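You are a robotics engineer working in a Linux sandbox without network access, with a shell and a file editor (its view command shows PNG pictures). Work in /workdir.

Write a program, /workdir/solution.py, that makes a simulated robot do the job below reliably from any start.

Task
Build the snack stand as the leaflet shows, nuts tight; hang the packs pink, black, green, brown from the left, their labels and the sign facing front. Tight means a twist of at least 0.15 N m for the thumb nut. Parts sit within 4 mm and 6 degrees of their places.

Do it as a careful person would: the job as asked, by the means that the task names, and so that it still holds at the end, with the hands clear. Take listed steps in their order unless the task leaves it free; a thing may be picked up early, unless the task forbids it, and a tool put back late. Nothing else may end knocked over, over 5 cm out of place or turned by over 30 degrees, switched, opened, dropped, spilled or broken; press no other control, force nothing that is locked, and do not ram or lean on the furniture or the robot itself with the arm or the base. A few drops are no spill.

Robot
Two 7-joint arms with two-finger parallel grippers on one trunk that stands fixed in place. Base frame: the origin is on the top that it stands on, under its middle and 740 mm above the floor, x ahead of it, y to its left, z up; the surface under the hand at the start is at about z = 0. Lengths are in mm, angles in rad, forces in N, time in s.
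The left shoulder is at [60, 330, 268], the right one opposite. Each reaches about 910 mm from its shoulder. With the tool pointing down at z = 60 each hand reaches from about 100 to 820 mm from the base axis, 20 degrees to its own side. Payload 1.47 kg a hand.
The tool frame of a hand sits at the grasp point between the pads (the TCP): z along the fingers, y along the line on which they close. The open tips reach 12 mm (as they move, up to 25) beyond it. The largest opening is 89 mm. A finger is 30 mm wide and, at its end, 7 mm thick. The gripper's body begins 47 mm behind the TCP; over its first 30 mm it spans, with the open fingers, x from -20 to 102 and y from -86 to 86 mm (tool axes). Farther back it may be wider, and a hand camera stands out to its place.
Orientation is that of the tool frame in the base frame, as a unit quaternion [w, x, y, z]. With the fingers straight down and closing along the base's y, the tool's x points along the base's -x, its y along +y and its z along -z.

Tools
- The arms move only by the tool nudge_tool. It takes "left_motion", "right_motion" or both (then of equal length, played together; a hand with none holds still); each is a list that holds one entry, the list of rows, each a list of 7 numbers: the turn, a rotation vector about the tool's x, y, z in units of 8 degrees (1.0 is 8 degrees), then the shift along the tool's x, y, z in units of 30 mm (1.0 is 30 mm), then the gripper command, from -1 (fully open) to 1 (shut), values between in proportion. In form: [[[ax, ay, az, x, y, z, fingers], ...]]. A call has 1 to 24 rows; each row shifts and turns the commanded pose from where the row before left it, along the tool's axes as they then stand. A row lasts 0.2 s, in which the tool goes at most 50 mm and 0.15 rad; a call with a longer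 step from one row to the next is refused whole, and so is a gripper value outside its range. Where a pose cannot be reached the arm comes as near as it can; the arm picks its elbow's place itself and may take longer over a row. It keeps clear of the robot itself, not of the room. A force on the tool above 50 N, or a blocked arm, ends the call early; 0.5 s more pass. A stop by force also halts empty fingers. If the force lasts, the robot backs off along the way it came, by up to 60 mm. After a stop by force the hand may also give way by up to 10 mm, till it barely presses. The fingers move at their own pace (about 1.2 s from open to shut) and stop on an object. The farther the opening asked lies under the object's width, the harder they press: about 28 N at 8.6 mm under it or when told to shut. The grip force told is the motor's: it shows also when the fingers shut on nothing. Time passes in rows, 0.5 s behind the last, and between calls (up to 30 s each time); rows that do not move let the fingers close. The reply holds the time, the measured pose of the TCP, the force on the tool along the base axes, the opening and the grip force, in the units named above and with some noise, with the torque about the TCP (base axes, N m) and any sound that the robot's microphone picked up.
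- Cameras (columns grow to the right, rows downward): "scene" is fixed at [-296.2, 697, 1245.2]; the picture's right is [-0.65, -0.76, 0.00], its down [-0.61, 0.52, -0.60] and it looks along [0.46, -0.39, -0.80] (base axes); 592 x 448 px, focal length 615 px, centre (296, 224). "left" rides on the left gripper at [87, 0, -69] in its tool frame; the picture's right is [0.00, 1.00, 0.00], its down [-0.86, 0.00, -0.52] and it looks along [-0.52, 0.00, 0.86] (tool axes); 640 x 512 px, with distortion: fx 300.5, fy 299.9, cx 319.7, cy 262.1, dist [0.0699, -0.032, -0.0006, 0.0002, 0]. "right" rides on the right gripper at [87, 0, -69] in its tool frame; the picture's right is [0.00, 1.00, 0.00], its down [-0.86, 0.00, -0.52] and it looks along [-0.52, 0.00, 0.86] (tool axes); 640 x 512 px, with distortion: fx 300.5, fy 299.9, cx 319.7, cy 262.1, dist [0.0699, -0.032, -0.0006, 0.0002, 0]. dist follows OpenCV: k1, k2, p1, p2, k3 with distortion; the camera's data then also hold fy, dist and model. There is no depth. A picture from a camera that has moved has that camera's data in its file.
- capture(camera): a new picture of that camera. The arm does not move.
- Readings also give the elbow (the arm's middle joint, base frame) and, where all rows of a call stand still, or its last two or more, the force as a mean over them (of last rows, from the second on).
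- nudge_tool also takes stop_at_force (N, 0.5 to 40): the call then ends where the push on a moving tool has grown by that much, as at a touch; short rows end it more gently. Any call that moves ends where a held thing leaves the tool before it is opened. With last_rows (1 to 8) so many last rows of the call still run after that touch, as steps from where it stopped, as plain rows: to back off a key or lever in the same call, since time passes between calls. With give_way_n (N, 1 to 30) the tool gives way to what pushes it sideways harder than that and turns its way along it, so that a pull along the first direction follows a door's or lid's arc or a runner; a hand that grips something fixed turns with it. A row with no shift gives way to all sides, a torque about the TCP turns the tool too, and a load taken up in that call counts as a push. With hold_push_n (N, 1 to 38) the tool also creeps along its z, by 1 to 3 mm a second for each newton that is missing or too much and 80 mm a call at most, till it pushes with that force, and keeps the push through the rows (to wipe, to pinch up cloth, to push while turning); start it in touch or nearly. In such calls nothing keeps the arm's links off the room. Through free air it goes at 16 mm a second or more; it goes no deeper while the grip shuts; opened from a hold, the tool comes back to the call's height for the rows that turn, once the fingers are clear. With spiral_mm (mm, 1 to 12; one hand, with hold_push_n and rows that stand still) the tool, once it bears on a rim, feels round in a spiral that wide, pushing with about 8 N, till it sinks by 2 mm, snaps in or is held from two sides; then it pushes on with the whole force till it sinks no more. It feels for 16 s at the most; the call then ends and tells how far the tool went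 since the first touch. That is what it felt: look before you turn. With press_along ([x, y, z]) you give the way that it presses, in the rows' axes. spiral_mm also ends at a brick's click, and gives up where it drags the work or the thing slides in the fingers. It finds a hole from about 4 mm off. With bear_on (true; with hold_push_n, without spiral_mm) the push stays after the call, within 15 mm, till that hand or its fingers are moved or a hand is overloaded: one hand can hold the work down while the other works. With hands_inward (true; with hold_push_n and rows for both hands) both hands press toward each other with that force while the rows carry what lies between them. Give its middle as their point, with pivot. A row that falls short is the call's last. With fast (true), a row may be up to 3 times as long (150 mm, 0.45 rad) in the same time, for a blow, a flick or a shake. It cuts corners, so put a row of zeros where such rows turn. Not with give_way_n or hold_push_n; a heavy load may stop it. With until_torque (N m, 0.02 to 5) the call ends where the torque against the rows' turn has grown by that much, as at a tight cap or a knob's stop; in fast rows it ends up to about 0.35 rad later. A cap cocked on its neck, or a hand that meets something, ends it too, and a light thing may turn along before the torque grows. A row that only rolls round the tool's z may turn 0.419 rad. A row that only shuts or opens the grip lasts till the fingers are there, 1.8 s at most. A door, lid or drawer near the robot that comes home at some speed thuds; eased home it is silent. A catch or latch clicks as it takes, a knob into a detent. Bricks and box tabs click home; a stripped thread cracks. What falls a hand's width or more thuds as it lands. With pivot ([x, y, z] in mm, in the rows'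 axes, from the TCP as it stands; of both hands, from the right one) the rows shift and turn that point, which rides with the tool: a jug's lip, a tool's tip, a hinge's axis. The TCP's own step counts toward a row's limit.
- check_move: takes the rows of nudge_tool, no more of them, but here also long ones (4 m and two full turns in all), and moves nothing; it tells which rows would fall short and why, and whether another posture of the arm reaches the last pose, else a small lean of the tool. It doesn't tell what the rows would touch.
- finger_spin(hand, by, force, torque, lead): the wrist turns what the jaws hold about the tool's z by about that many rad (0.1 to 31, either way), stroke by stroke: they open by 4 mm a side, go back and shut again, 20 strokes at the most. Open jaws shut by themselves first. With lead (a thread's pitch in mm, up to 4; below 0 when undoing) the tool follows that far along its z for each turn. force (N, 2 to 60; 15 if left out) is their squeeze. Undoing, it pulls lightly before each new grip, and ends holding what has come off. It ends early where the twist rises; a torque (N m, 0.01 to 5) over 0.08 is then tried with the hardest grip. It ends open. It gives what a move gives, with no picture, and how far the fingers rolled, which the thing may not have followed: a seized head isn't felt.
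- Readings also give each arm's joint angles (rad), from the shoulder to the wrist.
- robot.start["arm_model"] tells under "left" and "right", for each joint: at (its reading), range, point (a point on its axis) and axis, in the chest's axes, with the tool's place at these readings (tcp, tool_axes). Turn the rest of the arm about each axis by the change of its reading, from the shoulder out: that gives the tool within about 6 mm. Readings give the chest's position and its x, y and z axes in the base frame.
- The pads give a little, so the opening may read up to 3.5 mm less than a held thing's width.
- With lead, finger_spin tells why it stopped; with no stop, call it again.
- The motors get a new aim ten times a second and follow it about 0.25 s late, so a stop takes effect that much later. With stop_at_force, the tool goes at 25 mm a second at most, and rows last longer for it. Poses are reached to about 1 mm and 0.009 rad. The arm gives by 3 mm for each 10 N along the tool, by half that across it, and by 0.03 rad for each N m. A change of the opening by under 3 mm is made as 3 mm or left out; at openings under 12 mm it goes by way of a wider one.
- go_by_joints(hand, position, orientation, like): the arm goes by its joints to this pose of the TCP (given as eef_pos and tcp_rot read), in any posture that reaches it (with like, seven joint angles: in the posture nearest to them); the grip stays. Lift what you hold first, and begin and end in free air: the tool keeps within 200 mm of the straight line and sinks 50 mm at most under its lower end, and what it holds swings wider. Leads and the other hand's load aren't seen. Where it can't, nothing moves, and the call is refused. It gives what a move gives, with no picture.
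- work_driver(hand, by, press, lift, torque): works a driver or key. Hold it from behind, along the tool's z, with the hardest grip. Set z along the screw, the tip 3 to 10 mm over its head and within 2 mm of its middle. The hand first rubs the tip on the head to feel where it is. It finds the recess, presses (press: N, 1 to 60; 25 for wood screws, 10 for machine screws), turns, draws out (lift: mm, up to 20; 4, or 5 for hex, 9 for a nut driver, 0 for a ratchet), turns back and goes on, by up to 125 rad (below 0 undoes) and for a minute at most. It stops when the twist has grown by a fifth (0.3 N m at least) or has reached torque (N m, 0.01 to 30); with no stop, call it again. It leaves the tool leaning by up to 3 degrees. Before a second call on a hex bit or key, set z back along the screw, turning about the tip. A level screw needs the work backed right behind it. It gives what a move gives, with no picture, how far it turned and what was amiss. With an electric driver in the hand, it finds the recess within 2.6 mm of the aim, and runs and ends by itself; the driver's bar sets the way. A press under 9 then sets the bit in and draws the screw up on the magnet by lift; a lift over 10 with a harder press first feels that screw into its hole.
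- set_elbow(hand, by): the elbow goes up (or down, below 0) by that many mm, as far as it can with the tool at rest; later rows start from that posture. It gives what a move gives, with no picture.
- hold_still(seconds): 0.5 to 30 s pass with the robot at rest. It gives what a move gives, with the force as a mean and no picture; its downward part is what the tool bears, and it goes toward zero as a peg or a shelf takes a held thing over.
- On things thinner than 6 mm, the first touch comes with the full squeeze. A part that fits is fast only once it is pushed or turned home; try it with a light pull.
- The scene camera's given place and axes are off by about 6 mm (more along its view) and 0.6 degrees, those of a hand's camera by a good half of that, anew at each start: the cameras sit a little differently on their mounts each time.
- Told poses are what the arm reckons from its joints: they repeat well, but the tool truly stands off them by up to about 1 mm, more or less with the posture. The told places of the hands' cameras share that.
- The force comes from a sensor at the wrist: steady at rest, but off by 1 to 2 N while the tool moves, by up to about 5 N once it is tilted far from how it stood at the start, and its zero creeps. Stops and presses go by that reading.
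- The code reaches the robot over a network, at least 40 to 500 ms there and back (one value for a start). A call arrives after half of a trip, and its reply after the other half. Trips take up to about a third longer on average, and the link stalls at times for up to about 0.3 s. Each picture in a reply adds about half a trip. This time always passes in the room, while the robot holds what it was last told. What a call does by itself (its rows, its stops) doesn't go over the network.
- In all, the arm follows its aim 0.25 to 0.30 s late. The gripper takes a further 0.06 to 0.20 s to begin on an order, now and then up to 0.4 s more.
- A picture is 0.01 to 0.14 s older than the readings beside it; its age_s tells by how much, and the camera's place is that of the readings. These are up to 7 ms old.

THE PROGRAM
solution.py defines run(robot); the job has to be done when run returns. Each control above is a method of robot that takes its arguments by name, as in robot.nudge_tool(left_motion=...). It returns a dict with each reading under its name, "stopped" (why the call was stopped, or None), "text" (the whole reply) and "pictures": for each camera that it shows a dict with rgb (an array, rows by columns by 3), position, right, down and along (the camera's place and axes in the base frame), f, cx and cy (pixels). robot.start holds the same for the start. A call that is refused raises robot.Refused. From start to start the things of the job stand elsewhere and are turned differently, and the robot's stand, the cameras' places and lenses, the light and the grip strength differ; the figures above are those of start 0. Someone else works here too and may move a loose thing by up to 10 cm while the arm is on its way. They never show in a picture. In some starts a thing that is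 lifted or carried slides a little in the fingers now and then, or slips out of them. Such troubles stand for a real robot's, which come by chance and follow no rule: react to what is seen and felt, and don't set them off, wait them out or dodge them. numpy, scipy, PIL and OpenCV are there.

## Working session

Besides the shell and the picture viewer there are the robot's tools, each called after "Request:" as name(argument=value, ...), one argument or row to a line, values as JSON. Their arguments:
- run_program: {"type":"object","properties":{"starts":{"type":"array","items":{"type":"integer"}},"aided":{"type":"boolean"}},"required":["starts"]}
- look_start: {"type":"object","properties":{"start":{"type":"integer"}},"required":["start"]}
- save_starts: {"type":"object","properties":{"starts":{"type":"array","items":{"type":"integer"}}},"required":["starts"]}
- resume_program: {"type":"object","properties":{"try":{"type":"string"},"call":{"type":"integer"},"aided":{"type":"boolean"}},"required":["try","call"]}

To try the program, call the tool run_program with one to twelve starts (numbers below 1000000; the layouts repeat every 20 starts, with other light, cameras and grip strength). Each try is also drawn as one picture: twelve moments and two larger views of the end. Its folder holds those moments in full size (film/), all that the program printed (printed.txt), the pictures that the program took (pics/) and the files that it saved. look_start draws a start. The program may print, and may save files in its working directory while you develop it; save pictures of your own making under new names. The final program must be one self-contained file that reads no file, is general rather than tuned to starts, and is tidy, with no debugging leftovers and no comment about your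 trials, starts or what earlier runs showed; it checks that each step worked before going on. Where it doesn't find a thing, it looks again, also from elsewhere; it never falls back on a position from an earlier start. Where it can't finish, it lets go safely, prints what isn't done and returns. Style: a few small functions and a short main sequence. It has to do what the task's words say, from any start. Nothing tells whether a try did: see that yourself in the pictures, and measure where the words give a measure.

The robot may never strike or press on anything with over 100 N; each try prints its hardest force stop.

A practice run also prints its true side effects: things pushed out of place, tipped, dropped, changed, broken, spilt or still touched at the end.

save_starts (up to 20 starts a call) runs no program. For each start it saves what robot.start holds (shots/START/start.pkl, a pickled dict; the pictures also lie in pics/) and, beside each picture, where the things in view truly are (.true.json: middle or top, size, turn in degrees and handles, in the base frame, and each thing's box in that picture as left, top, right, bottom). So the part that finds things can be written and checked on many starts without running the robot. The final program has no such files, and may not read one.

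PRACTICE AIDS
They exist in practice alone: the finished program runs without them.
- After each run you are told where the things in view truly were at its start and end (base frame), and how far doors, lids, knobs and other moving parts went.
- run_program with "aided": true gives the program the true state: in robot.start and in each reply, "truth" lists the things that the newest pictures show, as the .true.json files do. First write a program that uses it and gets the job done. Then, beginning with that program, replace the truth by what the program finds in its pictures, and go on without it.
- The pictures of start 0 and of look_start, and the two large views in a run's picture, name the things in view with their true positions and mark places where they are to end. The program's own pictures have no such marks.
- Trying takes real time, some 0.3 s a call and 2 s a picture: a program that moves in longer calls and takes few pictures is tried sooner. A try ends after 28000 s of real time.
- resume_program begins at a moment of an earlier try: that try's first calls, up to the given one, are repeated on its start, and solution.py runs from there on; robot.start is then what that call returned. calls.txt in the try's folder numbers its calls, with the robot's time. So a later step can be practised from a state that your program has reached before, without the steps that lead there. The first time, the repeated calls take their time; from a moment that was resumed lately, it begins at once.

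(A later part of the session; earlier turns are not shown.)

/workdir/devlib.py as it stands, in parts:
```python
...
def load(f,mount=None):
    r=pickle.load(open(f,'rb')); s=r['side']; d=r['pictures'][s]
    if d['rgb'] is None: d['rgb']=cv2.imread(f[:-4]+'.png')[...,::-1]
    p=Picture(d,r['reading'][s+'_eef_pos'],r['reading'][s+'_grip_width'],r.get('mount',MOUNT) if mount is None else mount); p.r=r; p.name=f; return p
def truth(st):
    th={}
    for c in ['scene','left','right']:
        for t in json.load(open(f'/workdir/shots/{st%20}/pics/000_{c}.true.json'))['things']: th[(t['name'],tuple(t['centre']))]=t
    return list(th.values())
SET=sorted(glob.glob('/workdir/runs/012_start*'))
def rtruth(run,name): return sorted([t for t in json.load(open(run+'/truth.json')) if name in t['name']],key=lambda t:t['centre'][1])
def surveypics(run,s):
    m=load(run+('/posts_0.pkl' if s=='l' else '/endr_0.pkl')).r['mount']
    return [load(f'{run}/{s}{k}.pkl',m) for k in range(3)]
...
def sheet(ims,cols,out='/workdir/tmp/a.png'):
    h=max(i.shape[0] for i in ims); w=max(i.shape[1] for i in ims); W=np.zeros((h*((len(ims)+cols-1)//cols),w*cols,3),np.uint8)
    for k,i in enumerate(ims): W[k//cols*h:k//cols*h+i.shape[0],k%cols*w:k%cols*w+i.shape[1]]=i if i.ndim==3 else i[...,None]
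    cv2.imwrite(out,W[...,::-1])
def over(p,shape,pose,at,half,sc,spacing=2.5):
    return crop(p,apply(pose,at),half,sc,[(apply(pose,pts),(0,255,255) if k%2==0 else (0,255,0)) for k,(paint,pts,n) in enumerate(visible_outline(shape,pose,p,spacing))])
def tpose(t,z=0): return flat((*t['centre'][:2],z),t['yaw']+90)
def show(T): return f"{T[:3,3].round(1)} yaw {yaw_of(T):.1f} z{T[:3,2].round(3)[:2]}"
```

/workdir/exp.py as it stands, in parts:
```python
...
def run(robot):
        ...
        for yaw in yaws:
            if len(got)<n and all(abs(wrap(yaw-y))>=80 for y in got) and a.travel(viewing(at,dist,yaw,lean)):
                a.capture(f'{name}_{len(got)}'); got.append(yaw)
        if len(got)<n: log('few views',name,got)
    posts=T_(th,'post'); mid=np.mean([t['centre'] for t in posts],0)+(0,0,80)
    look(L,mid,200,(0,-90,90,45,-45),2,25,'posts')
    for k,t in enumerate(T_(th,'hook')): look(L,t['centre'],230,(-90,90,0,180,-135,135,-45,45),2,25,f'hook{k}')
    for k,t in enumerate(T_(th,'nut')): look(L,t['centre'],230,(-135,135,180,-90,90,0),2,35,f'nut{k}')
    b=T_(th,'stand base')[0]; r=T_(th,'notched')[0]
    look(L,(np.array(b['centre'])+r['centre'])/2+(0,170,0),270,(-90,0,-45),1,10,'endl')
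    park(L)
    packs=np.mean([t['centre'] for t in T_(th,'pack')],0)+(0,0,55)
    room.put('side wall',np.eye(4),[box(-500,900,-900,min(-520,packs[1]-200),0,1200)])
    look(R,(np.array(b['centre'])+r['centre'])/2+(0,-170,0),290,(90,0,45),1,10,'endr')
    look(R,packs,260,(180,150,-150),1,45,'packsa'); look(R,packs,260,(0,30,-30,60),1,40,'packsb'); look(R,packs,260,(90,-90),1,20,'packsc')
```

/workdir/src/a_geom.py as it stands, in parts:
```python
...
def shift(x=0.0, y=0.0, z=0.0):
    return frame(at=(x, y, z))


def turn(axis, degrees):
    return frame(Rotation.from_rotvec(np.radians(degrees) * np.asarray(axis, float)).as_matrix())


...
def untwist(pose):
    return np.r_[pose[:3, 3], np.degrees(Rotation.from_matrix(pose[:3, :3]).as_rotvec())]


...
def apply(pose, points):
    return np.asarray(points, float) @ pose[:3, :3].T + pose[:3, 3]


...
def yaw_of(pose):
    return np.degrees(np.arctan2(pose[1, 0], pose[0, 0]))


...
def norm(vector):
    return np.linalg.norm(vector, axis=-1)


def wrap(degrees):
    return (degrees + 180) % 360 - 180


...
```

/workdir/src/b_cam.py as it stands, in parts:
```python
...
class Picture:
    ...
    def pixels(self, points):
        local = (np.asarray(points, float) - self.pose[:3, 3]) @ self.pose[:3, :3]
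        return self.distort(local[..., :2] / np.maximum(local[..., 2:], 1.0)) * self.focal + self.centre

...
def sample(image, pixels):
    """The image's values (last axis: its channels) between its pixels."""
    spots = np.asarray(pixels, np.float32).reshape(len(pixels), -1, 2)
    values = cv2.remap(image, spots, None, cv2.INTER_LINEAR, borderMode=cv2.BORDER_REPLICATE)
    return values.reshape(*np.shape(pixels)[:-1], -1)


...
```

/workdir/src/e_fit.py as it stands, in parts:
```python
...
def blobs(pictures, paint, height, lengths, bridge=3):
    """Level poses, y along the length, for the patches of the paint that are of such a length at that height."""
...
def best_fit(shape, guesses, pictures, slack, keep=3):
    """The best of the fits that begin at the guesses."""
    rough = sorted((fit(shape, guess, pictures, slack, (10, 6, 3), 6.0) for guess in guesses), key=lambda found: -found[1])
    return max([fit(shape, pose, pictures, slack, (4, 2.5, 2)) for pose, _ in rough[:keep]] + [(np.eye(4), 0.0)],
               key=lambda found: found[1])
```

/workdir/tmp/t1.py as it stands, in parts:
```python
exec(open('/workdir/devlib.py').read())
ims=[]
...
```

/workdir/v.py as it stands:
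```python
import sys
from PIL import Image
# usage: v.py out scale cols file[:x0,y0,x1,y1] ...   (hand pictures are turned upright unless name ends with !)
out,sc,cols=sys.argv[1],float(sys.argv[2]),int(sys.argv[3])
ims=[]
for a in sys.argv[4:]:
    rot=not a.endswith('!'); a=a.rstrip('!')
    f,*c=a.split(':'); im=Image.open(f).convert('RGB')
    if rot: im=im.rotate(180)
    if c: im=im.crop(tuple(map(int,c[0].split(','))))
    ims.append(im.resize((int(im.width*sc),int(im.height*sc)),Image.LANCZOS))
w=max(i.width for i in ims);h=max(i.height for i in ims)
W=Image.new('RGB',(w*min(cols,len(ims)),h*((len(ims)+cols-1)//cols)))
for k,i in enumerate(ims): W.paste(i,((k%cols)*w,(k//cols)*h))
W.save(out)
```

View /workdir/tmp/a.png

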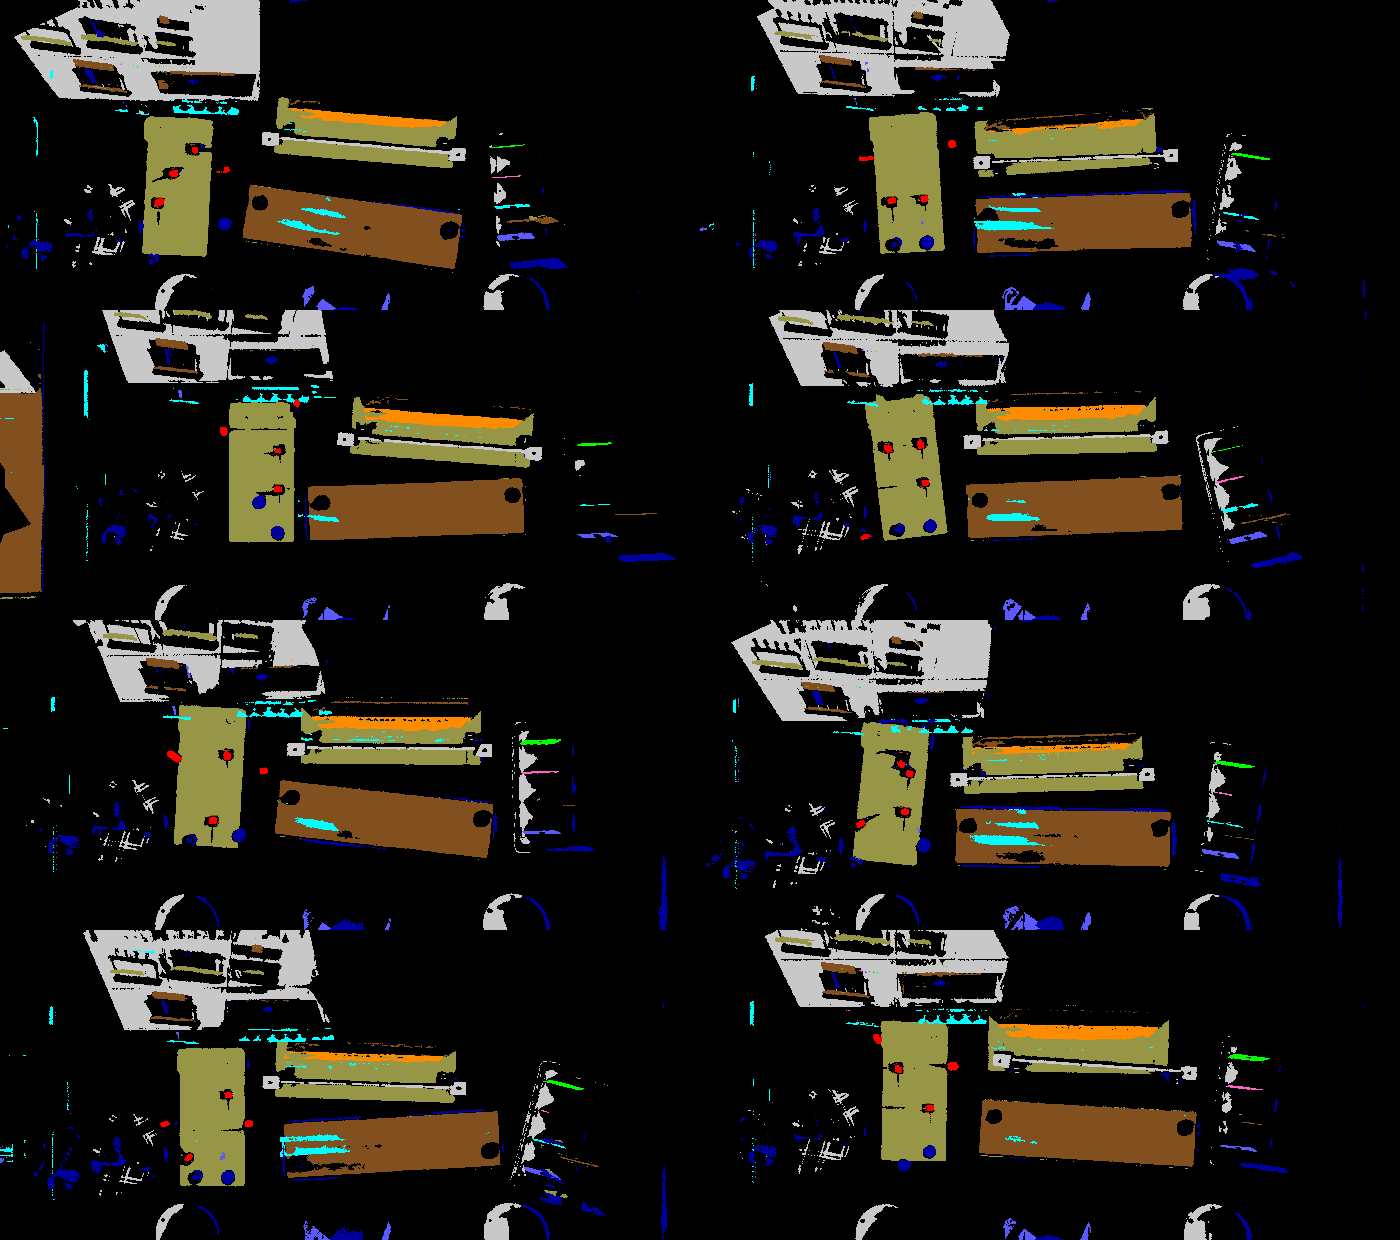

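```bash
cd /workdir && cat > tmp/t2.py <<'E'
exec(open('/workdir/devlib.py').read())
LEVEL=(15,15,1.5,1,1,5)
LEAF=[("white",[box(0,3,-210,210,0,297)])]
for run in SET:
    P=surveypics(run,'l')+surveypics(run,'r'); print(run[-3:]); t=time.time()
    def rep(name,T,s,tr,off=(0,0,0)):
        c=apply(T,off); d=min(tr,key=lambda t:norm(np.array(t['centre'])-c)); print(f"   {name} {s:.2f} d{(c-d['centre']).round(1)} yaw {yaw_of(T):.1f} vs {wrap(d['yaw']+90)} z{T[:3,2].round(2)}")
    T,s=best_fit(BASE,[b@turn(Z,a)@shift(z=-20) for b in blobs(P,'teak',20,(380,470)) for a in(0,180)],P,LEVEL); rep('base',T,s,rtruth(run,'stand base'),(0,0,18))
    G=[b@turn(Z,a)@shift(112,0,-4) for b in blobs(P,'pine',4,(240,320)) for a in(90,-90)]
    T,s=best_fit(BOARD,G,P,LEVEL); rep('board',T,s,rtruth(run,'post'),(0,32,100.5)); print('     ',[round(fit(BOARD,g,P,LEVEL,(10,6,3,2))[1],2) for g in G])
    T,s=best_fit(RAIL,[b@turn(Z,a)@shift(z=-16) for b in blobs(P,'white',30,(360,470),7) for a in(0,180)],P,LEVEL); rep('rail',T,s,rtruth(run,'notched'),(6,0,15))
    T,s=best_fit(SIGN,[b@shift(z=-80) for b in blobs(P,'orange',85,(250,440),7)],P,(15,15,1.5,1,3,5)); rep('sign',T,s,rtruth(run,'sign'),(0,0,45))
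    B=blobs(P,'white',10,(400,650),5); print('   leaf',[show(b) for b in B])
    for paint,h,ln,name in(('red',20,(8,50),'hook'),('dark',12,(18,36),'nut')):
        B=blobs(P,paint,h,ln); tr=rtruth(run,name)
        print('  ',name,len(B),[round(min(norm(np.array(t['centre'][:2])-b[:2,3]) for b in B)) for t in tr])
        if name=='nut':
            F=sorted([fit(NUT,b@shift(z=-10),P,(6,6,3,8,8,1)) for b in B],key=lambda f:-f[1])
            print('     ',[(round(s,2),round(min(norm(np.array(t['centre'])-apply(T,(0,0,6))) for t in tr))) for T,s in F[:5]])
    Q=[load(f) for f in sorted(glob.glob(run+'/packs[ab]_0.pkl'))]
    for paint,name in(('pink','pink'),('black','spiral'),('green','green'),('brown','chocolate')):
        B=blobs(Q,paint,142,(55,100)); T,s=best_fit(PACKS[paint],[b@shift(z=-5) for b in B],Q,(8,8,2,2,4,8)); rep(f'{paint}{len(Q)}/{len(B)}',T,s,rtruth(run,name),(0,0,-60))
    print('   ',round(time.time()-t,1))
E
python3 tmp/t2.py
```

```text
100
   base 0.89 d[-0.9 -0.1  3. ] yaw -8.5 vs -8.0 z[-0.02  0.    1.  ]
   board 0.81 d[-0.4  0.2  1.6] yaw -2.9 vs -3.0 z[0.   0.01 1.  ]
      [np.float64(0.65), np.float64(0.81)]
   rail 0.71 d[0.5 0.6 0.4] yaw -4.9 vs -5.0 z[-0.01 -0.    1.  ]
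   sign 0.70 d[ 3.5  6.4 -9.1] yaw -5.5 vs -5.0 z[-0.02  0.04  1.  ]
   leaf ['[580. 434.  10.] yaw 0.0 z[0. 0.]', '[388.1 -32.8  10. ] yaw -4.8 z[0. 0.]']
   hook 4 [6, 24, 22, 20]
   nut 8 [2, 6]
      [(np.float64(0.87), 3), (np.float64(0.86), 1), (np.float64(0.35), 156), (np.float64(0.32), 74), (np.float64(0.32), 290)]
   pink2/0 0.00 d[-325.  324. -137.] yaw 0.0 vs 5.0 z[0. 0. 1.]
   black2/1 0.79 d[ 0.   0.3 -0.2] yaw 4.7 vs 5.0 z[ 0.01 -0.    1.  ]
   green2/1 0.84 d[ 3.4 -1.2  0.1] yaw 4.8 vs 5.0 z[-0.04 -0.    1.  ]
   brown2/2 0.26 d[-176.3  322.4   -0.4] yaw 49.7 vs 5.0 z[-0.02 -0.03  1.  ]
    2.8
101
   base 0.80 d[-1.3 -1.1  0.6] yaw 1.5 vs 2.0 z[ 0.   -0.01  1.  ]
   board 0.73 d[-1.5  2.6 -1.3] yaw 3.3 vs 4.0 z[-0.    0.02  1.  ]
      [np.float64(0.74), np.float64(0.59), np.float64(0.03), np.float64(0.02)]
   rail 0.79 d[-0.3 -0.5  0.3] yaw -177.8 vs -178.0 z[-0.01  0.    1.  ]
   sign 0.70 d[-0.7 -0.6  1.1] yaw 4.0 vs 4.0 z[-0.03  0.01  1.  ]
   leaf ['[586. 337.  10.] yaw 0.0 z[0. 0.]', '[362.  -56.9  10. ] yaw 2.1 z[0. 0.]']
   hook 4 [22, 21, 21, 5]
   nut 8 [1, 4]
      [(np.float64(0.82), 2), (np.float64(0.78), 3), (np.float64(0.35), 624), (np.float64(0.35), 368), (np.float64(0.34), 74)]
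   pink2/0 0.00 d[-306.  396. -137.] yaw 0.0 vs -10.0 z[0. 0. 1.]
   black2/1 0.83 d[-2.2  0.1 -0.2] yaw -9.8 vs -10.0 z[ 0.02 -0.    1.  ]
   green2/1 0.84 d[ 2.5 -0.5 -0.4] yaw -9.8 vs -10.0 z[-0.04  0.01  1.  ]
   brown2/3 0.66 d[-156.1  -39.7   -0.3] yaw -0.3 vs -10.0 z[ 0.22 -0.    0.98]
    2.9
102
   base 0.74 d[-0.8 -0.5  0.2] yaw 2.0 vs 2.0 z[-0.   -0.01  1.  ]
   board 0.76 d[-2.  -0.2  1.2] yaw -0.1 vs 0.0 z[ 0.   -0.01  1.  ]
      [np.float64(0.76), np.float64(0.58)]
   rail 0.69 d[ 1.8 -0.1  1. ] yaw -4.6 vs -5.0 z[-0.03 -0.    1.  ]
   sign 0.59 d[ 1.3 -3.1 -6.9] yaw -4.6 vs -5.0 z[-0.02  0.01  1.  ]
   leaf ['[610. 271.  10.] yaw 0.0 z[0. 0.]', '[ 409.5 -186.5   10. ] yaw -4.6 z[0. 0.]']
   hook 3 [24, 54, 21, 21]
   nut 5 [2, 0]
      [(np.float64(0.77), 1), (np.float64(0.77), 1), (np.float64(0.35), 348), (np.float64(0.3), 284), (np.float64(0.29), 222)]
   pink2/0 0.00 d[-350.  496. -137.] yaw 0.0 vs 2.0 z[0. 0. 1.]
   black2/1 0.81 d[-1.8  0.5 -0. ] yaw 1.8 vs 2.0 z[0.03 0.   1.  ]
   green2/1 0.82 d[ 3.3  0.4 -0.3] yaw 1.9 vs 2.0 z[-0.04  0.    1.  ]
   brown2/2 0.63 d[-152.2  -19.     0.3] yaw 0.1 vs 2.0 z[0.29 0.   0.96]
    2.8
103
   base 0.79 d[0.  0.9 3.4] yaw 2.5 vs 2.0 z[-0.01 -0.    1.  ]
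   board 0.81 d[-1.   1.2 -0.6] yaw 6.9 vs 7.0 z[0.   0.02 1.  ]
      [np.float64(0.81), np.float64(0.57)]
   rail 0.75 d[-0.4  0.2  1.4] yaw 1.5 vs 1.0 z[ 0.02 -0.    1.  ]
   sign 0.61 d[ 0.1 -0.   2.3] yaw 1.0 vs 1.0 z[-0.02  0.01  1.  ]
   leaf ['[607. 326.  10.] yaw 0.0 z[0. 0.]', '[423.7 -34.2  10. ] yaw 1.4 z[0. 0.]']
   hook 4 [22, 24, 25, 23]
   nut 14 [0, 3]
      [(np.float64(0.84), 1), (np.float64(0.79), 1), (np.float64(0.53), 176), (np.float64(0.42), 80), (np.float64(0.4), 293)]
   pink2/0 0.00 d[-342.  372. -137.] yaw 0.0 vs 13.0 z[0. 0. 1.]
   black2/1 0.82 d[-1.5  0.9  0.2] yaw 12.6 vs 13.0 z[0.02 0.   1.  ]
   green2/1 0.84 d[ 3.2 -1.2  0.2] yaw 12.5 vs 13.0 z[-0.04 -0.01  1.  ]
   brown2/2 0.71 d[-145.9  -28.9    0.3] yaw 0.8 vs 13.0 z[0.25 0.   0.97]
    2.8
104
   base 0.92 d[-0.4 -0.2  1.1] yaw -6.6 vs -7.0 z[-0.01 -0.    1.  ]
   board 0.77 d[-1.8  1.3  0.7] yaw -3.3 vs -3.0 z[0.   0.01 1.  ]
      [np.float64(0.55), np.float64(0.78)]
   rail 0.87 d[-0.   0.5 -0.1] yaw -0.4 vs 0.0 z[-0.  0.  1.]
   sign 0.71 d[-0.2  0.3 -1.6] yaw -0.5 vs 0.0 z[-0.03  0.01  1.  ]
   leaf ['[601. 298.  10.] yaw 0.0 z[0. 0.]', '[422.9 -83.   10. ] yaw -0.6 z[0. 0.]']
   hook 4 [21, 23, 21, 20]
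   nut 8 [3, 3]
      [(np.float64(0.9), 1), (np.float64(0.89), 1), (np.float64(0.43), 66), (np.float64(0.38), 182), (np.float64(0.34), 318)]
   pink2/1 0.83 d[ 5.2 -0.2 -0.8] yaw 0.5 vs 1.0 z[-0.08 -0.    1.  ]
   black2/2 0.84 d[-1.3  0.6 -0.6] yaw 0.6 vs 1.0 z[ 0.02 -0.    1.  ]
   green2/1 0.87 d[ 2.2  0.3 -1. ] yaw 0.4 vs 1.0 z[-0.03 -0.01  1.  ]
   brown2/2 0.85 d[-4.  -0.1 -1.8] yaw 0.4 vs 1.0 z[0.06 0.   1.  ]
    2.5
109
   base 0.89 d[-0.3 -0.4  1.8] yaw -0.9 vs -1.0 z[0. 0. 1.]
   board 0.80 d[ 0.8  1.  -1.3] yaw -5.9 vs -6.0 z[0.01 0.02 1.  ]
      [np.float64(0.65), np.float64(0.8)]
   rail 0.87 d[ 0.  -1.1  0.1] yaw 1.6 vs 2.0 z[-0.01  0.    1.  ]
   sign 0.70 d[ 1.2 -4.6 -3.1] yaw 2.1 vs 2.0 z[-0.04 -0.03  1.  ]
   leaf ['[581. 383.  10.] yaw 0.0 z[0. 0.]', '[366.   -5.9  10. ] yaw 1.5 z[0. 0.]']
   hook 4 [24, 22, 24, 21]
   nut 7 [3, 9]
      [(np.float64(0.89), 2), (np.float64(0.44), 49), (np.float64(0.36), 287), (np.float64(0.32), 14), (np.float64(0.26), 342)]
   pink2/0 0.00 d[-330.  363. -137.] yaw 0.0 vs -9.0 z[0. 0. 1.]
   black2/1 0.83 d[-0.9  0.3 -0.3] yaw -8.9 vs -9.0 z[ 0.02 -0.    1.  ]
   green2/1 0.86 d[ 3.  -0.4 -0.4] yaw -8.9 vs -9.0 z[-0.04  0.01  1.  ]
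   brown2/2 0.56 d[ 81.5 218.2   3.1] yaw 4.8 vs -9.0 z[ 0.07 -0.03  1.  ]
    2.2
114
   base 0.86 d[0.6 0.1 0.7] yaw -176.7 vs -177.0 z[ 0.02 -0.    1.  ]
   board 0.77 d[0.4 2.3 0.5] yaw 0.1 vs 0.0 z[0.   0.02 1.  ]
      [np.float64(0.77), np.float64(0.61)]
   rail 0.85 d[ 1.  -0.4  1.4] yaw -1.9 vs -2.0 z[-0.01 -0.    1.  ]
   sign 0.71 d[1.1 0.6 1.1] yaw -1.7 vs -2.0 z[-0.03 -0.01  1.  ]
   leaf ['[582. 302.  10.] yaw 0.0 z[0. 0.]']
   hook 4 [22, 24, 23, 20]
   nut 4 [1, 4]
      [(np.float64(0.87), 2), (np.float64(0.85), 2), (np.float64(0.36), 77), (np.float64(0.3), 346)]
   pink2/0 0.00 d[-308.  419. -137.] yaw 0.0 vs -14.0 z[0. 0. 1.]
   black2/1 0.81 d[-0.8 -0.6 -0.5] yaw -14.4 vs -14.0 z[ 0.02 -0.    1.  ]
   green2/1 0.82 d[ 4.1 -0.  -0. ] yaw -14.3 vs -14.0 z[-0.04  0.01  1.  ]
   brown2/2 0.55 d[-145.1  -15.6    0.2] yaw -0.0 vs -14.0 z[-0.01  0.    1.  ]
    2.2
117
   base 0.95 d[-0.9 -0.1  1.1] yaw -3.5 vs -4.0 z[0.01 0.   1.  ]
   board 0.83 d[-1.5  1.5 -1.2] yaw -0.9 vs -1.0 z[0.   0.01 1.  ]
      [np.float64(0.83), np.float64(0.59), np.float64(0.05), np.float64(0.03)]
   rail 0.92 d[-0.6 -0.7 -1. ] yaw 176.2 vs 176.0 z[ 0. -0.  1.]
   sign 0.79 d[-0.2 -0.9 -1.7] yaw -1.0 vs -1.0 z[-0.03 -0.    1.  ]
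   leaf ['[606. 329.  10.] yaw 0.0 z[0. 0.]', '[408.2 -94.8  10. ] yaw -3.9 z[0. 0.]']
   hook 4 [23, 22, 24, 23]
   nut 8 [1, 3]
      [(np.float64(0.92), 1), (np.float64(0.91), 1), (np.float64(0.46), 210), (np.float64(0.41), 333), (np.float64(0.36), 500)]
   pink2/1 0.78 d[ 5.6 -1.6 -0.5] yaw -6.8 vs -7.0 z[-0.08  0.01  1.  ]
   black2/1 0.85 d[-2.7  0.3 -0.4] yaw -6.8 vs -7.0 z[ 0.03 -0.01  1.  ]
   green2/1 0.87 d[ 3.5 -0.9 -0.9] yaw -6.8 vs -7.0 z[-0.04  0.01  1.  ]
   brown2/0 0.00 d[-303.  387. -137.] yaw 0.0 vs -7.0 z[0. 0. 1.]
    2.5
```

```bash
cd /workdir && python3 v.py tmp/a.png 0.72 3 runs/012_start102/packsa_0.png runs/012_start102/packsb_0.png runs/012_start102/packsc_0.png runs/012_start103/packsa_0.png runs/012_start103/packsb_0.png runs/012_start103/packsc_0.png; grep -B1 'picture packs' runs/012_start10[23]/log.txt | cut -c1-200
```

```text
runs/012_start102/log.txt-  #59 r go_by t115.6 p[ 393.8 -496.7  296.8] y-179.9 z[-0.48 -0.  ] w88.5/0 F[ 0.2 -0.1 -0.1] M[-0.02  0.02  0.02] [-0.3  0.  -0.   1.8 -0.2  1.8 -0.3] UNLIKE [-0.4  0.   0. 
runs/012_start102/log.txt:  #60 picture packsa_0
runs/012_start102/log.txt-  #61 r go_by t119.7 p[ 259.3 -496.4  302.8] y-0.1 z[0.41 0.  ] w88.5/0 F[ 0.7  0.2 -0.2] M[ 0.01  0.07 -0.03] [-0.9 -1.  -0.1  2.7  0.3  1.3  2.1]   
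runs/012_start102/log.txt:  #62 picture packsb_0
runs/012_start102/log.txt-  #63 r go_by t122.2 p[ 319.4 -494.7  313.2] y90.1 z[-0.    0.07] w88.5/0 F[ 0.4 -0.1 -0.2] M[0.   0.04 0.  ] [-0.6 -0.6 -0.   2.3  0.   1.4  1. ]   
runs/012_start102/log.txt:  #64 picture packsc_0
--
runs/012_start103/log.txt-  #54 r go_by t113.0 p[ 386.5 -378.9  297.2] y179.7 z[-0.48  0.  ] w88.7/0 F[ 0.  -0.3 -0.1] M[ 0.03  0.01 -0.02] [-0.  -0.1 -0.1  1.9 -0.1  1.8 -0.1]   
runs/012_start103/log.txt:  #55 picture packsa_0
runs/012_start103/log.txt-  #56 r go_by t117.9 p[ 252.2 -378.8  302.6] y0.1 z[0.41 0.  ] w88.7/0 F[-0.2 -0.2  0.1] M[ 0.02 -0.02  0.01] [-0.4 -1.5 -0.   2.8  0.2  1.4  2.7]   
runs/012_start103/log.txt:  #57 picture packsb_0
runs/012_start103/log.txt-  #58 r go_by t121.4 p[ 312.3 -375.9  313.5] y89.9 z[-0.    0.07] w88.7/0 F[-0.3 -0.3  0.1] M[ 0.04 -0.04  0.  ] [-0.2 -0.8 -0.   2.4  0.1  1.5  1.3]   
runs/012_start103/log.txt:  #59 picture packsc_0
```

View /workdir/tmp/a.png

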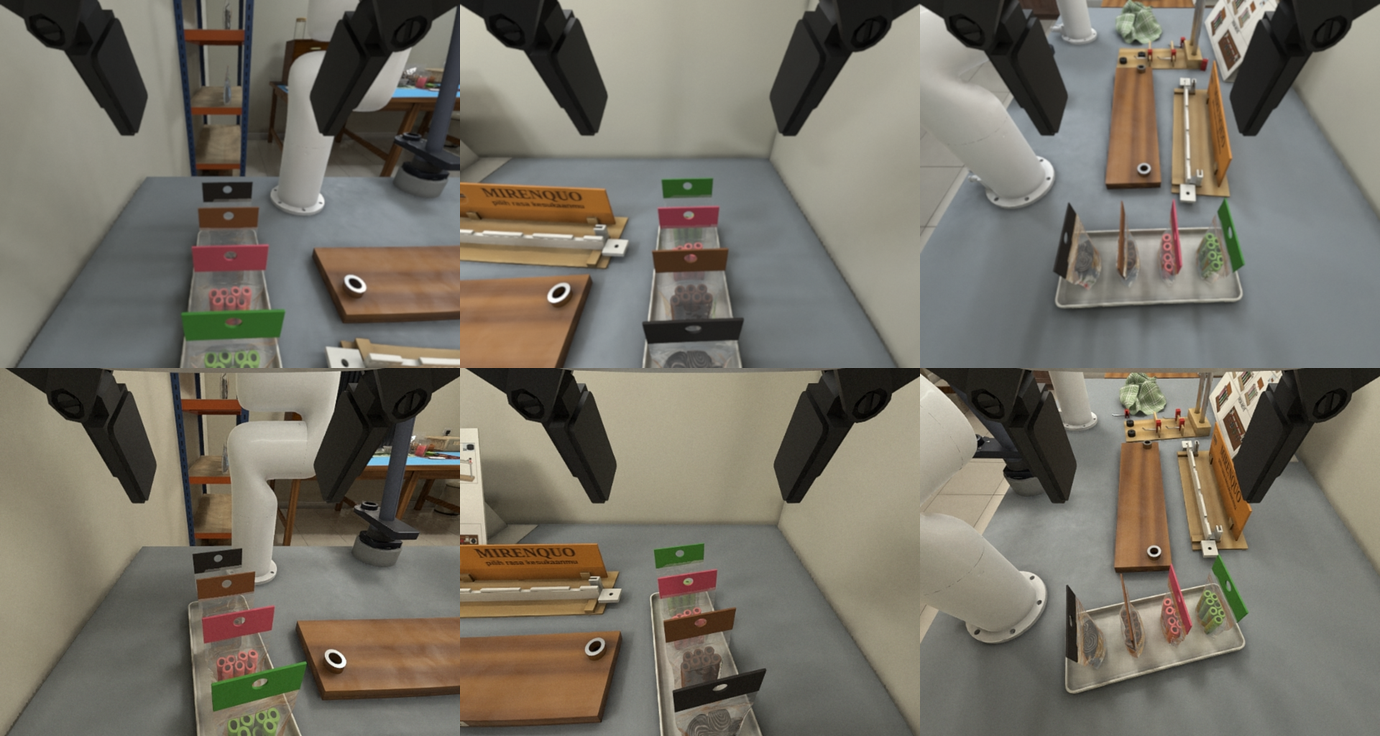

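```bash
cd /workdir && cat > tmp/t3.py <<'E'
exec(open('/workdir/devlib.py').read())
for st in range(20): print(st,[(t['name'].split()[0][:5]+t['name'].split()[-1][:4],t['yaw']) for t in truth(st) if 'pack' in t['name'] or 'sign' in t['name']])
for paint,name in(('pink','pink'),('black','spiral'),('green','green'),('brown','chocolate')):
  for v in 'ab':
    V=[]
    for run in SET:
        p=load(run+f'/packs{v}_0.pkl'); T=tpose(rtruth(run,name)[0],137)
        c=sample(p.even,p.pixels(apply(T,[(0,y,z) for y in(-25,-15,15,25) for z in(-8,0,5)]))).mean(0)+.01
        V.append((c[0]/c[1],c[2]/c[1],c.mean()))
    print(paint,v,np.min(V,0),np.max(V,0),PAINTS[paint][1:])
E
python3 tmp/t3.py
```

```text
0 [('standsign', -95.0), ('pinkpack', -85.0), ('spirapack', -85.0), ('greenpack', -85.0), ('chocopack', -85.0)]
1 [('standsign', -86.0), ('pinkpack', -100.0), ('spirapack', -100.0), ('greenpack', -100.0), ('chocopack', -100.0)]
2 [('standsign', -95.0), ('pinkpack', -88.0), ('spirapack', -88.0), ('greenpack', -88.0), ('chocopack', -88.0)]
3 [('standsign', -89.0), ('pinkpack', -77.0), ('spirapack', -77.0), ('greenpack', -77.0), ('chocopack', -77.0)]
4 [('standsign', -90.0), ('pinkpack', -89.0), ('spirapack', -89.0), ('greenpack', -89.0), ('chocopack', -89.0)]
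5 [('standsign', -85.0), ('pinkpack', -85.0), ('spirapack', -85.0), ('greenpack', -85.0), ('chocopack', -85.0)]
6 [('standsign', -90.0), ('pinkpack', -98.0), ('spirapack', -98.0), ('greenpack', -98.0), ('chocopack', -98.0)]
7 [('standsign', -89.0), ('pinkpack', -94.0), ('spirapack', -94.0), ('greenpack', -94.0), ('chocopack', -94.0)]
8 [('standsign', -90.0), ('pinkpack', -87.0), ('spirapack', -87.0), ('greenpack', -87.0), ('chocopack', -87.0)]
9 [('standsign', -88.0), ('pinkpack', -99.0), ('spirapack', -99.0), ('greenpack', -99.0), ('chocopack', -99.0)]
10 [('standsign', -90.0), ('pinkpack', -101.0), ('spirapack', -101.0), ('greenpack', -101.0), ('chocopack', -101.0)]
11 [('standsign', -89.0), ('pinkpack', -98.0), ('spirapack', -98.0), ('greenpack', -98.0), ('chocopack', -98.0)]
12 [('standsign', -92.0), ('pinkpack', -95.0), ('spirapack', -95.0), ('greenpack', -95.0), ('chocopack', -95.0)]
13 [('standsign', -90.0), ('pinkpack', -91.0), ('spirapack', -91.0), ('greenpack', -91.0), ('chocopack', -91.0)]
14 [('standsign', -92.0), ('pinkpack', -104.0), ('spirapack', -104.0), ('greenpack', -104.0), ('chocopack', -104.0)]
15 [('standsign', -91.0), ('pinkpack', -84.0), ('spirapack', -84.0), ('greenpack', -84.0), ('chocopack', -84.0)]
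16 [('standsign', -89.0), ('pinkpack', -83.0), ('spirapack', -83.0), ('greenpack', -83.0), ('chocopack', -83.0)]
17 [('standsign', -91.0), ('pinkpack', -97.0), ('spirapack', -97.0), ('greenpack', -97.0), ('chocopack', -97.0)]
18 [('standsign', -92.0), ('pinkpack', -105.0), ('greenpack', -105.0), ('chocopack', -105.0)]
19 [('standsign', -90.0), ('pinkpack', -82.0), ('spirapack', -82.0), ('greenpack', -82.0), ('chocopack', -82.0)]
pink a [2.29 1.17 0.57] [2.38 1.23 0.65] ((1.9, 3.3), (1.05, 1.6), (0.35, 1.1))
pink b [2.34 1.28 0.52] [2.49 1.35 0.7 ] ((1.9, 3.3), (1.05, 1.6), (0.35, 1.1))
black a [1.1  0.88 0.19] [1.16 0.95 0.21] ((0.85, 1.3), (0.72, 1.2), (0.0, 0.33))
black b [1.02 0.91 0.17] [1.07 1.   0.25] ((0.85, 1.3), (0.72, 1.2), (0.0, 0.33))
green a [0.52 0.41 0.4 ] [0.53 0.43 0.48] ((0.2, 0.7), (0.1, 0.6), (0.25, 1.0))
green b [0.52 0.4  0.35] [0.55 0.44 0.49] ((0.2, 0.7), (0.1, 0.6), (0.25, 1.0))
brown a [1.62 0.59 0.39] [1.68 0.62 0.44] ((1.35, 1.85), (0.45, 0.75), (0.25, 0.56))
brown b [1.48 0.59 0.32] [1.55 0.65 0.42] ((1.35, 1.85), (0.45, 0.75), (0.25, 0.56))
```

```bash
cd /workdir && cat > tmp/t2.py <<'E'
exec(open('/workdir/devlib.py').read())
for run in SET:
    print(run[-3:]); t=time.time()
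    def rep(name,T,s,tr,off=(0,0,0)):
        c=apply(T,off); d=min(tr,key=lambda t:norm(np.array(t['centre'])-c)); return(f"   {name} {s:.2f} d{(c-d['centre']).round(1)} {yaw_of(T)-wrap(d['yaw']+90):.1f}")
    Q=[load(f) for f in sorted(glob.glob(run+'/packs[ab]_0.pkl'))]
    P=surveypics(run,'l')+surveypics(run,'r')
    for S in (Q,P[3:]):
      o=''
      for paint,name in(('pink','pink'),('black','spiral'),('green','green'),('brown','chocolate')):
        B=blobs(S,paint,143,(55,100),9); T,s=best_fit(PACKS[paint],[b@shift(z=-6) for b in B],S,(8,8,1,1,1,8)); o+=rep(f'{paint}{len(B)}',T,s,rtruth(run,name),(0,0,-60))
      print(o)
E
python3 tmp/t2.py
```

```text
100
   pink1 0.77 d[ 5.3 -0.4  0.1] -0.3   black1 0.78 d[ 0.2  0.2 -0.2] -0.4   green1 0.84 d[ 3.4 -1.3  0.1] -0.2   brown4 0.77 d[-0.5 -0.7 -1.5] -0.3
   pink1 0.81 d[-0.8 -0.  -0.3] -0.4   black1 0.81 d[-0.3  1.  -0.4] -0.5   green1 0.78 d[ 2.1 -5.7 -0.8] -0.2   brown1 0.78 d[-0.4  0.1 -0.7] -0.6
101
   pink1 0.78 d[ 4.2 -1.2 -0.5] 0.2   black1 0.83 d[-2.2  0.1 -0.2] 0.2   green1 0.84 d[ 2.5 -0.5 -0.4] 0.2   brown3 0.86 d[-3.4  0.4 -1.3] -0.1
   pink0 0.00 d[-306.  396. -137.] 10.0   black1 0.83 d[-1.1  0.4 -0.1] -0.1   green1 0.85 d[-0.  -0.2 -0.1] 0.5   brown1 0.80 d[-0.5  1.9 -0.2] -0.1
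102
   pink1 0.74 d[ 5.5  0.7 -0.1] -0.2   black1 0.81 d[-1.7  0.5 -0.1] -0.2   green1 0.82 d[ 3.2  0.4 -0.3] -0.1   brown3 0.87 d[-2.9 -0.  -1.3] -0.4
   pink0 0.00 d[-350.  496. -137.] -2.0   black1 0.82 d[-1.4 -0.1 -0.6] -0.8   green1 0.78 d[ 0.8 -1.5 -0.1] 0.2   brown0 0.00 d[-289.  498. -137.] -2.0
103
   pink1 0.76 d[ 5.  -0.3 -0.1] -0.3   black1 0.82 d[-1.4  0.9  0.1] -0.4   green1 0.84 d[ 3.2 -1.2  0.2] -0.5   brown2 0.84 d[-1.3  0.2 -1.3] -0.6
   pink1 0.83 d[-1.6  1.1 -0.1] -0.4   black1 0.85 d[-1.6  1.1 -1. ] -0.4   green0 0.00 d[-403.  358. -137.] -13.0   brown1 0.81 d[-0.9  2.2 -0.4] -0.7
104
   pink1 0.83 d[ 4.7 -0.2 -0.9] -0.5   black2 0.84 d[-1.3  0.6 -0.6] -0.4   green1 0.87 d[ 2.2  0.2 -1. ] -0.6   brown3 0.90 d[-1.7 -0.1 -2.6] -0.5
   pink1 0.83 d[ 0.4 -1.3 -0.2] -0.4   black1 0.89 d[ 0.5  1.4 -0.2] -0.6   green1 0.88 d[-0.3  1.2  0. ] -0.0   brown2 0.40 d[184.9 465.7   0.1] 3.1
109
   pink1 0.80 d[ 4.9 -1.  -0.6] 0.1   black1 0.83 d[-0.9  0.3 -0.3] 0.1   green1 0.86 d[ 3.  -0.4 -0.4] 0.1   brown3 0.85 d[-3.  -0.1 -1.3] 0.0
   pink0 0.00 d[-330.  363. -137.] 9.0   black1 0.87 d[ 0.7  0.8 -0.1] -0.2   green1 0.85 d[0.2 0.5 0.1] 0.4   brown1 0.78 d[-1.3  0.1  0.1] -0.1
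114
   pink1 0.77 d[ 5.7 -1.2 -0.5] -0.4   black1 0.81 d[-0.7 -0.6 -0.5] -0.4   green1 0.82 d[ 4.  -0.1 -0. ] -0.3   brown2 0.85 d[-2.7  0.5 -1.5] -0.5
   pink0 0.00 d[-308.  419. -137.] 14.0   black1 0.86 d[ 0.7  0.1 -0.2] -0.7   green1 0.83 d[ 1.8  0.9 -0.2] 0.1   brown0 0.00 d[-249.  404. -137.] 14.0
117
   pink1 0.79 d[ 4.4 -1.4 -0.8] 0.2   black1 0.85 d[-2.6  0.3 -0.4] 0.2   green1 0.86 d[ 3.4 -0.9 -0.9] 0.2   brown2 0.87 d[-4.  -0.3 -1.6] -0.0
   pink1 0.81 d[ 0.2 -3.8 -0.5] 0.2   black1 0.88 d[-1.  -0.2 -0.3] -0.0   green1 0.83 d[ 0.7 -1.  -0.6] 0.3   brown0 0.00 d[-303.  387. -137.] 7.0
```

```bash
cd /workdir && cat > tmp/t4.py <<'E'
exec(open('/workdir/devlib.py').read())
D=[(run,[load(f) for f in sorted(glob.glob(run+'/packs[abc]_0.pkl'))]) for run in SET]
for top,bot,hz in((11.6,-19,0),(11.6,-17,0),(11.6,-15,0),(11.6,-21,0),(11.6,-19,-1),(11.6,-18,1)):
    R=[]
    for run,Q in D:
      for paint,name in(('pink','pink'),('black','spiral'),('green','green'),('brown','chocolate')):
        sh=[(paint, [box(-1.5, 1.5, -37.7, 37.7, bot, top)]), ("any", [rod((-0.1, 0, hz), (0.1, 0, hz), 6.7)])]
        T0=tpose(rtruth(run,name)[0],137); T,s=fit(sh,T0,Q[:2],(8,8,2,2,4,8)); R.append(np.r_[untwist(inv(T0)@T),s])
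    R=np.array(R).reshape(8,4,7); print(top,bot,hz,'score',R[...,6].mean().round(3),'x',R[...,0].mean(0),'z',R[...,2].mean(0),'tilt',R[...,4].mean(0))
run,Q=D[3]; ims=[]
for p in Q:
  for paint,name in(('pink','pink'),('black','spiral'),('green','green'),('brown','chocolate')):
    T0=tpose(rtruth(run,name)[0],137); ims.append(over(p,PACKS[paint],T0,(0,0,-10),(55,35),3,6))
sheet(ims,4)
E
python3 tmp/t4.py
```

```text
11.6 -19 0 score 0.823 x [ 1.04 -0.1   0.76 -0.77] z [-0.41 -0.25 -0.38 -1.43] tilt [-4.56  1.18 -2.22  2.17]
11.6 -17 0 score 0.774 x [ 1.78 -0.14  0.82 -1.22] z [-0.28 -1.04 -1.1  -2.33] tilt [-8.68  1.67 -3.36  2.09]
11.6 -15 0 score 0.693 x [ 1.66 -0.44  1.14 -1.76] z [-0.18 -1.04 -0.85 -2.97] tilt [-8.06  3.27 -4.83  2.72]
11.6 -21 0 score 0.841 x [ 0.25  0.27  0.22 -0.71] z [-0.79 -0.7  -0.9  -0.59] tilt [-0.46 -0.47  0.1   1.66]
11.6 -19 -1 score 0.818 x [ 1.03 -0.1   0.76 -0.78] z [-0.42 -0.25 -0.36 -1.43] tilt [-4.53  1.15 -2.25  2.16]
11.6 -18 1 score 0.8 x [ 1.34 -0.11  0.77 -0.86] z [-0.44 -0.66 -0.79 -1.83] tilt [-6.27  1.4  -2.71  2.5 ]
```

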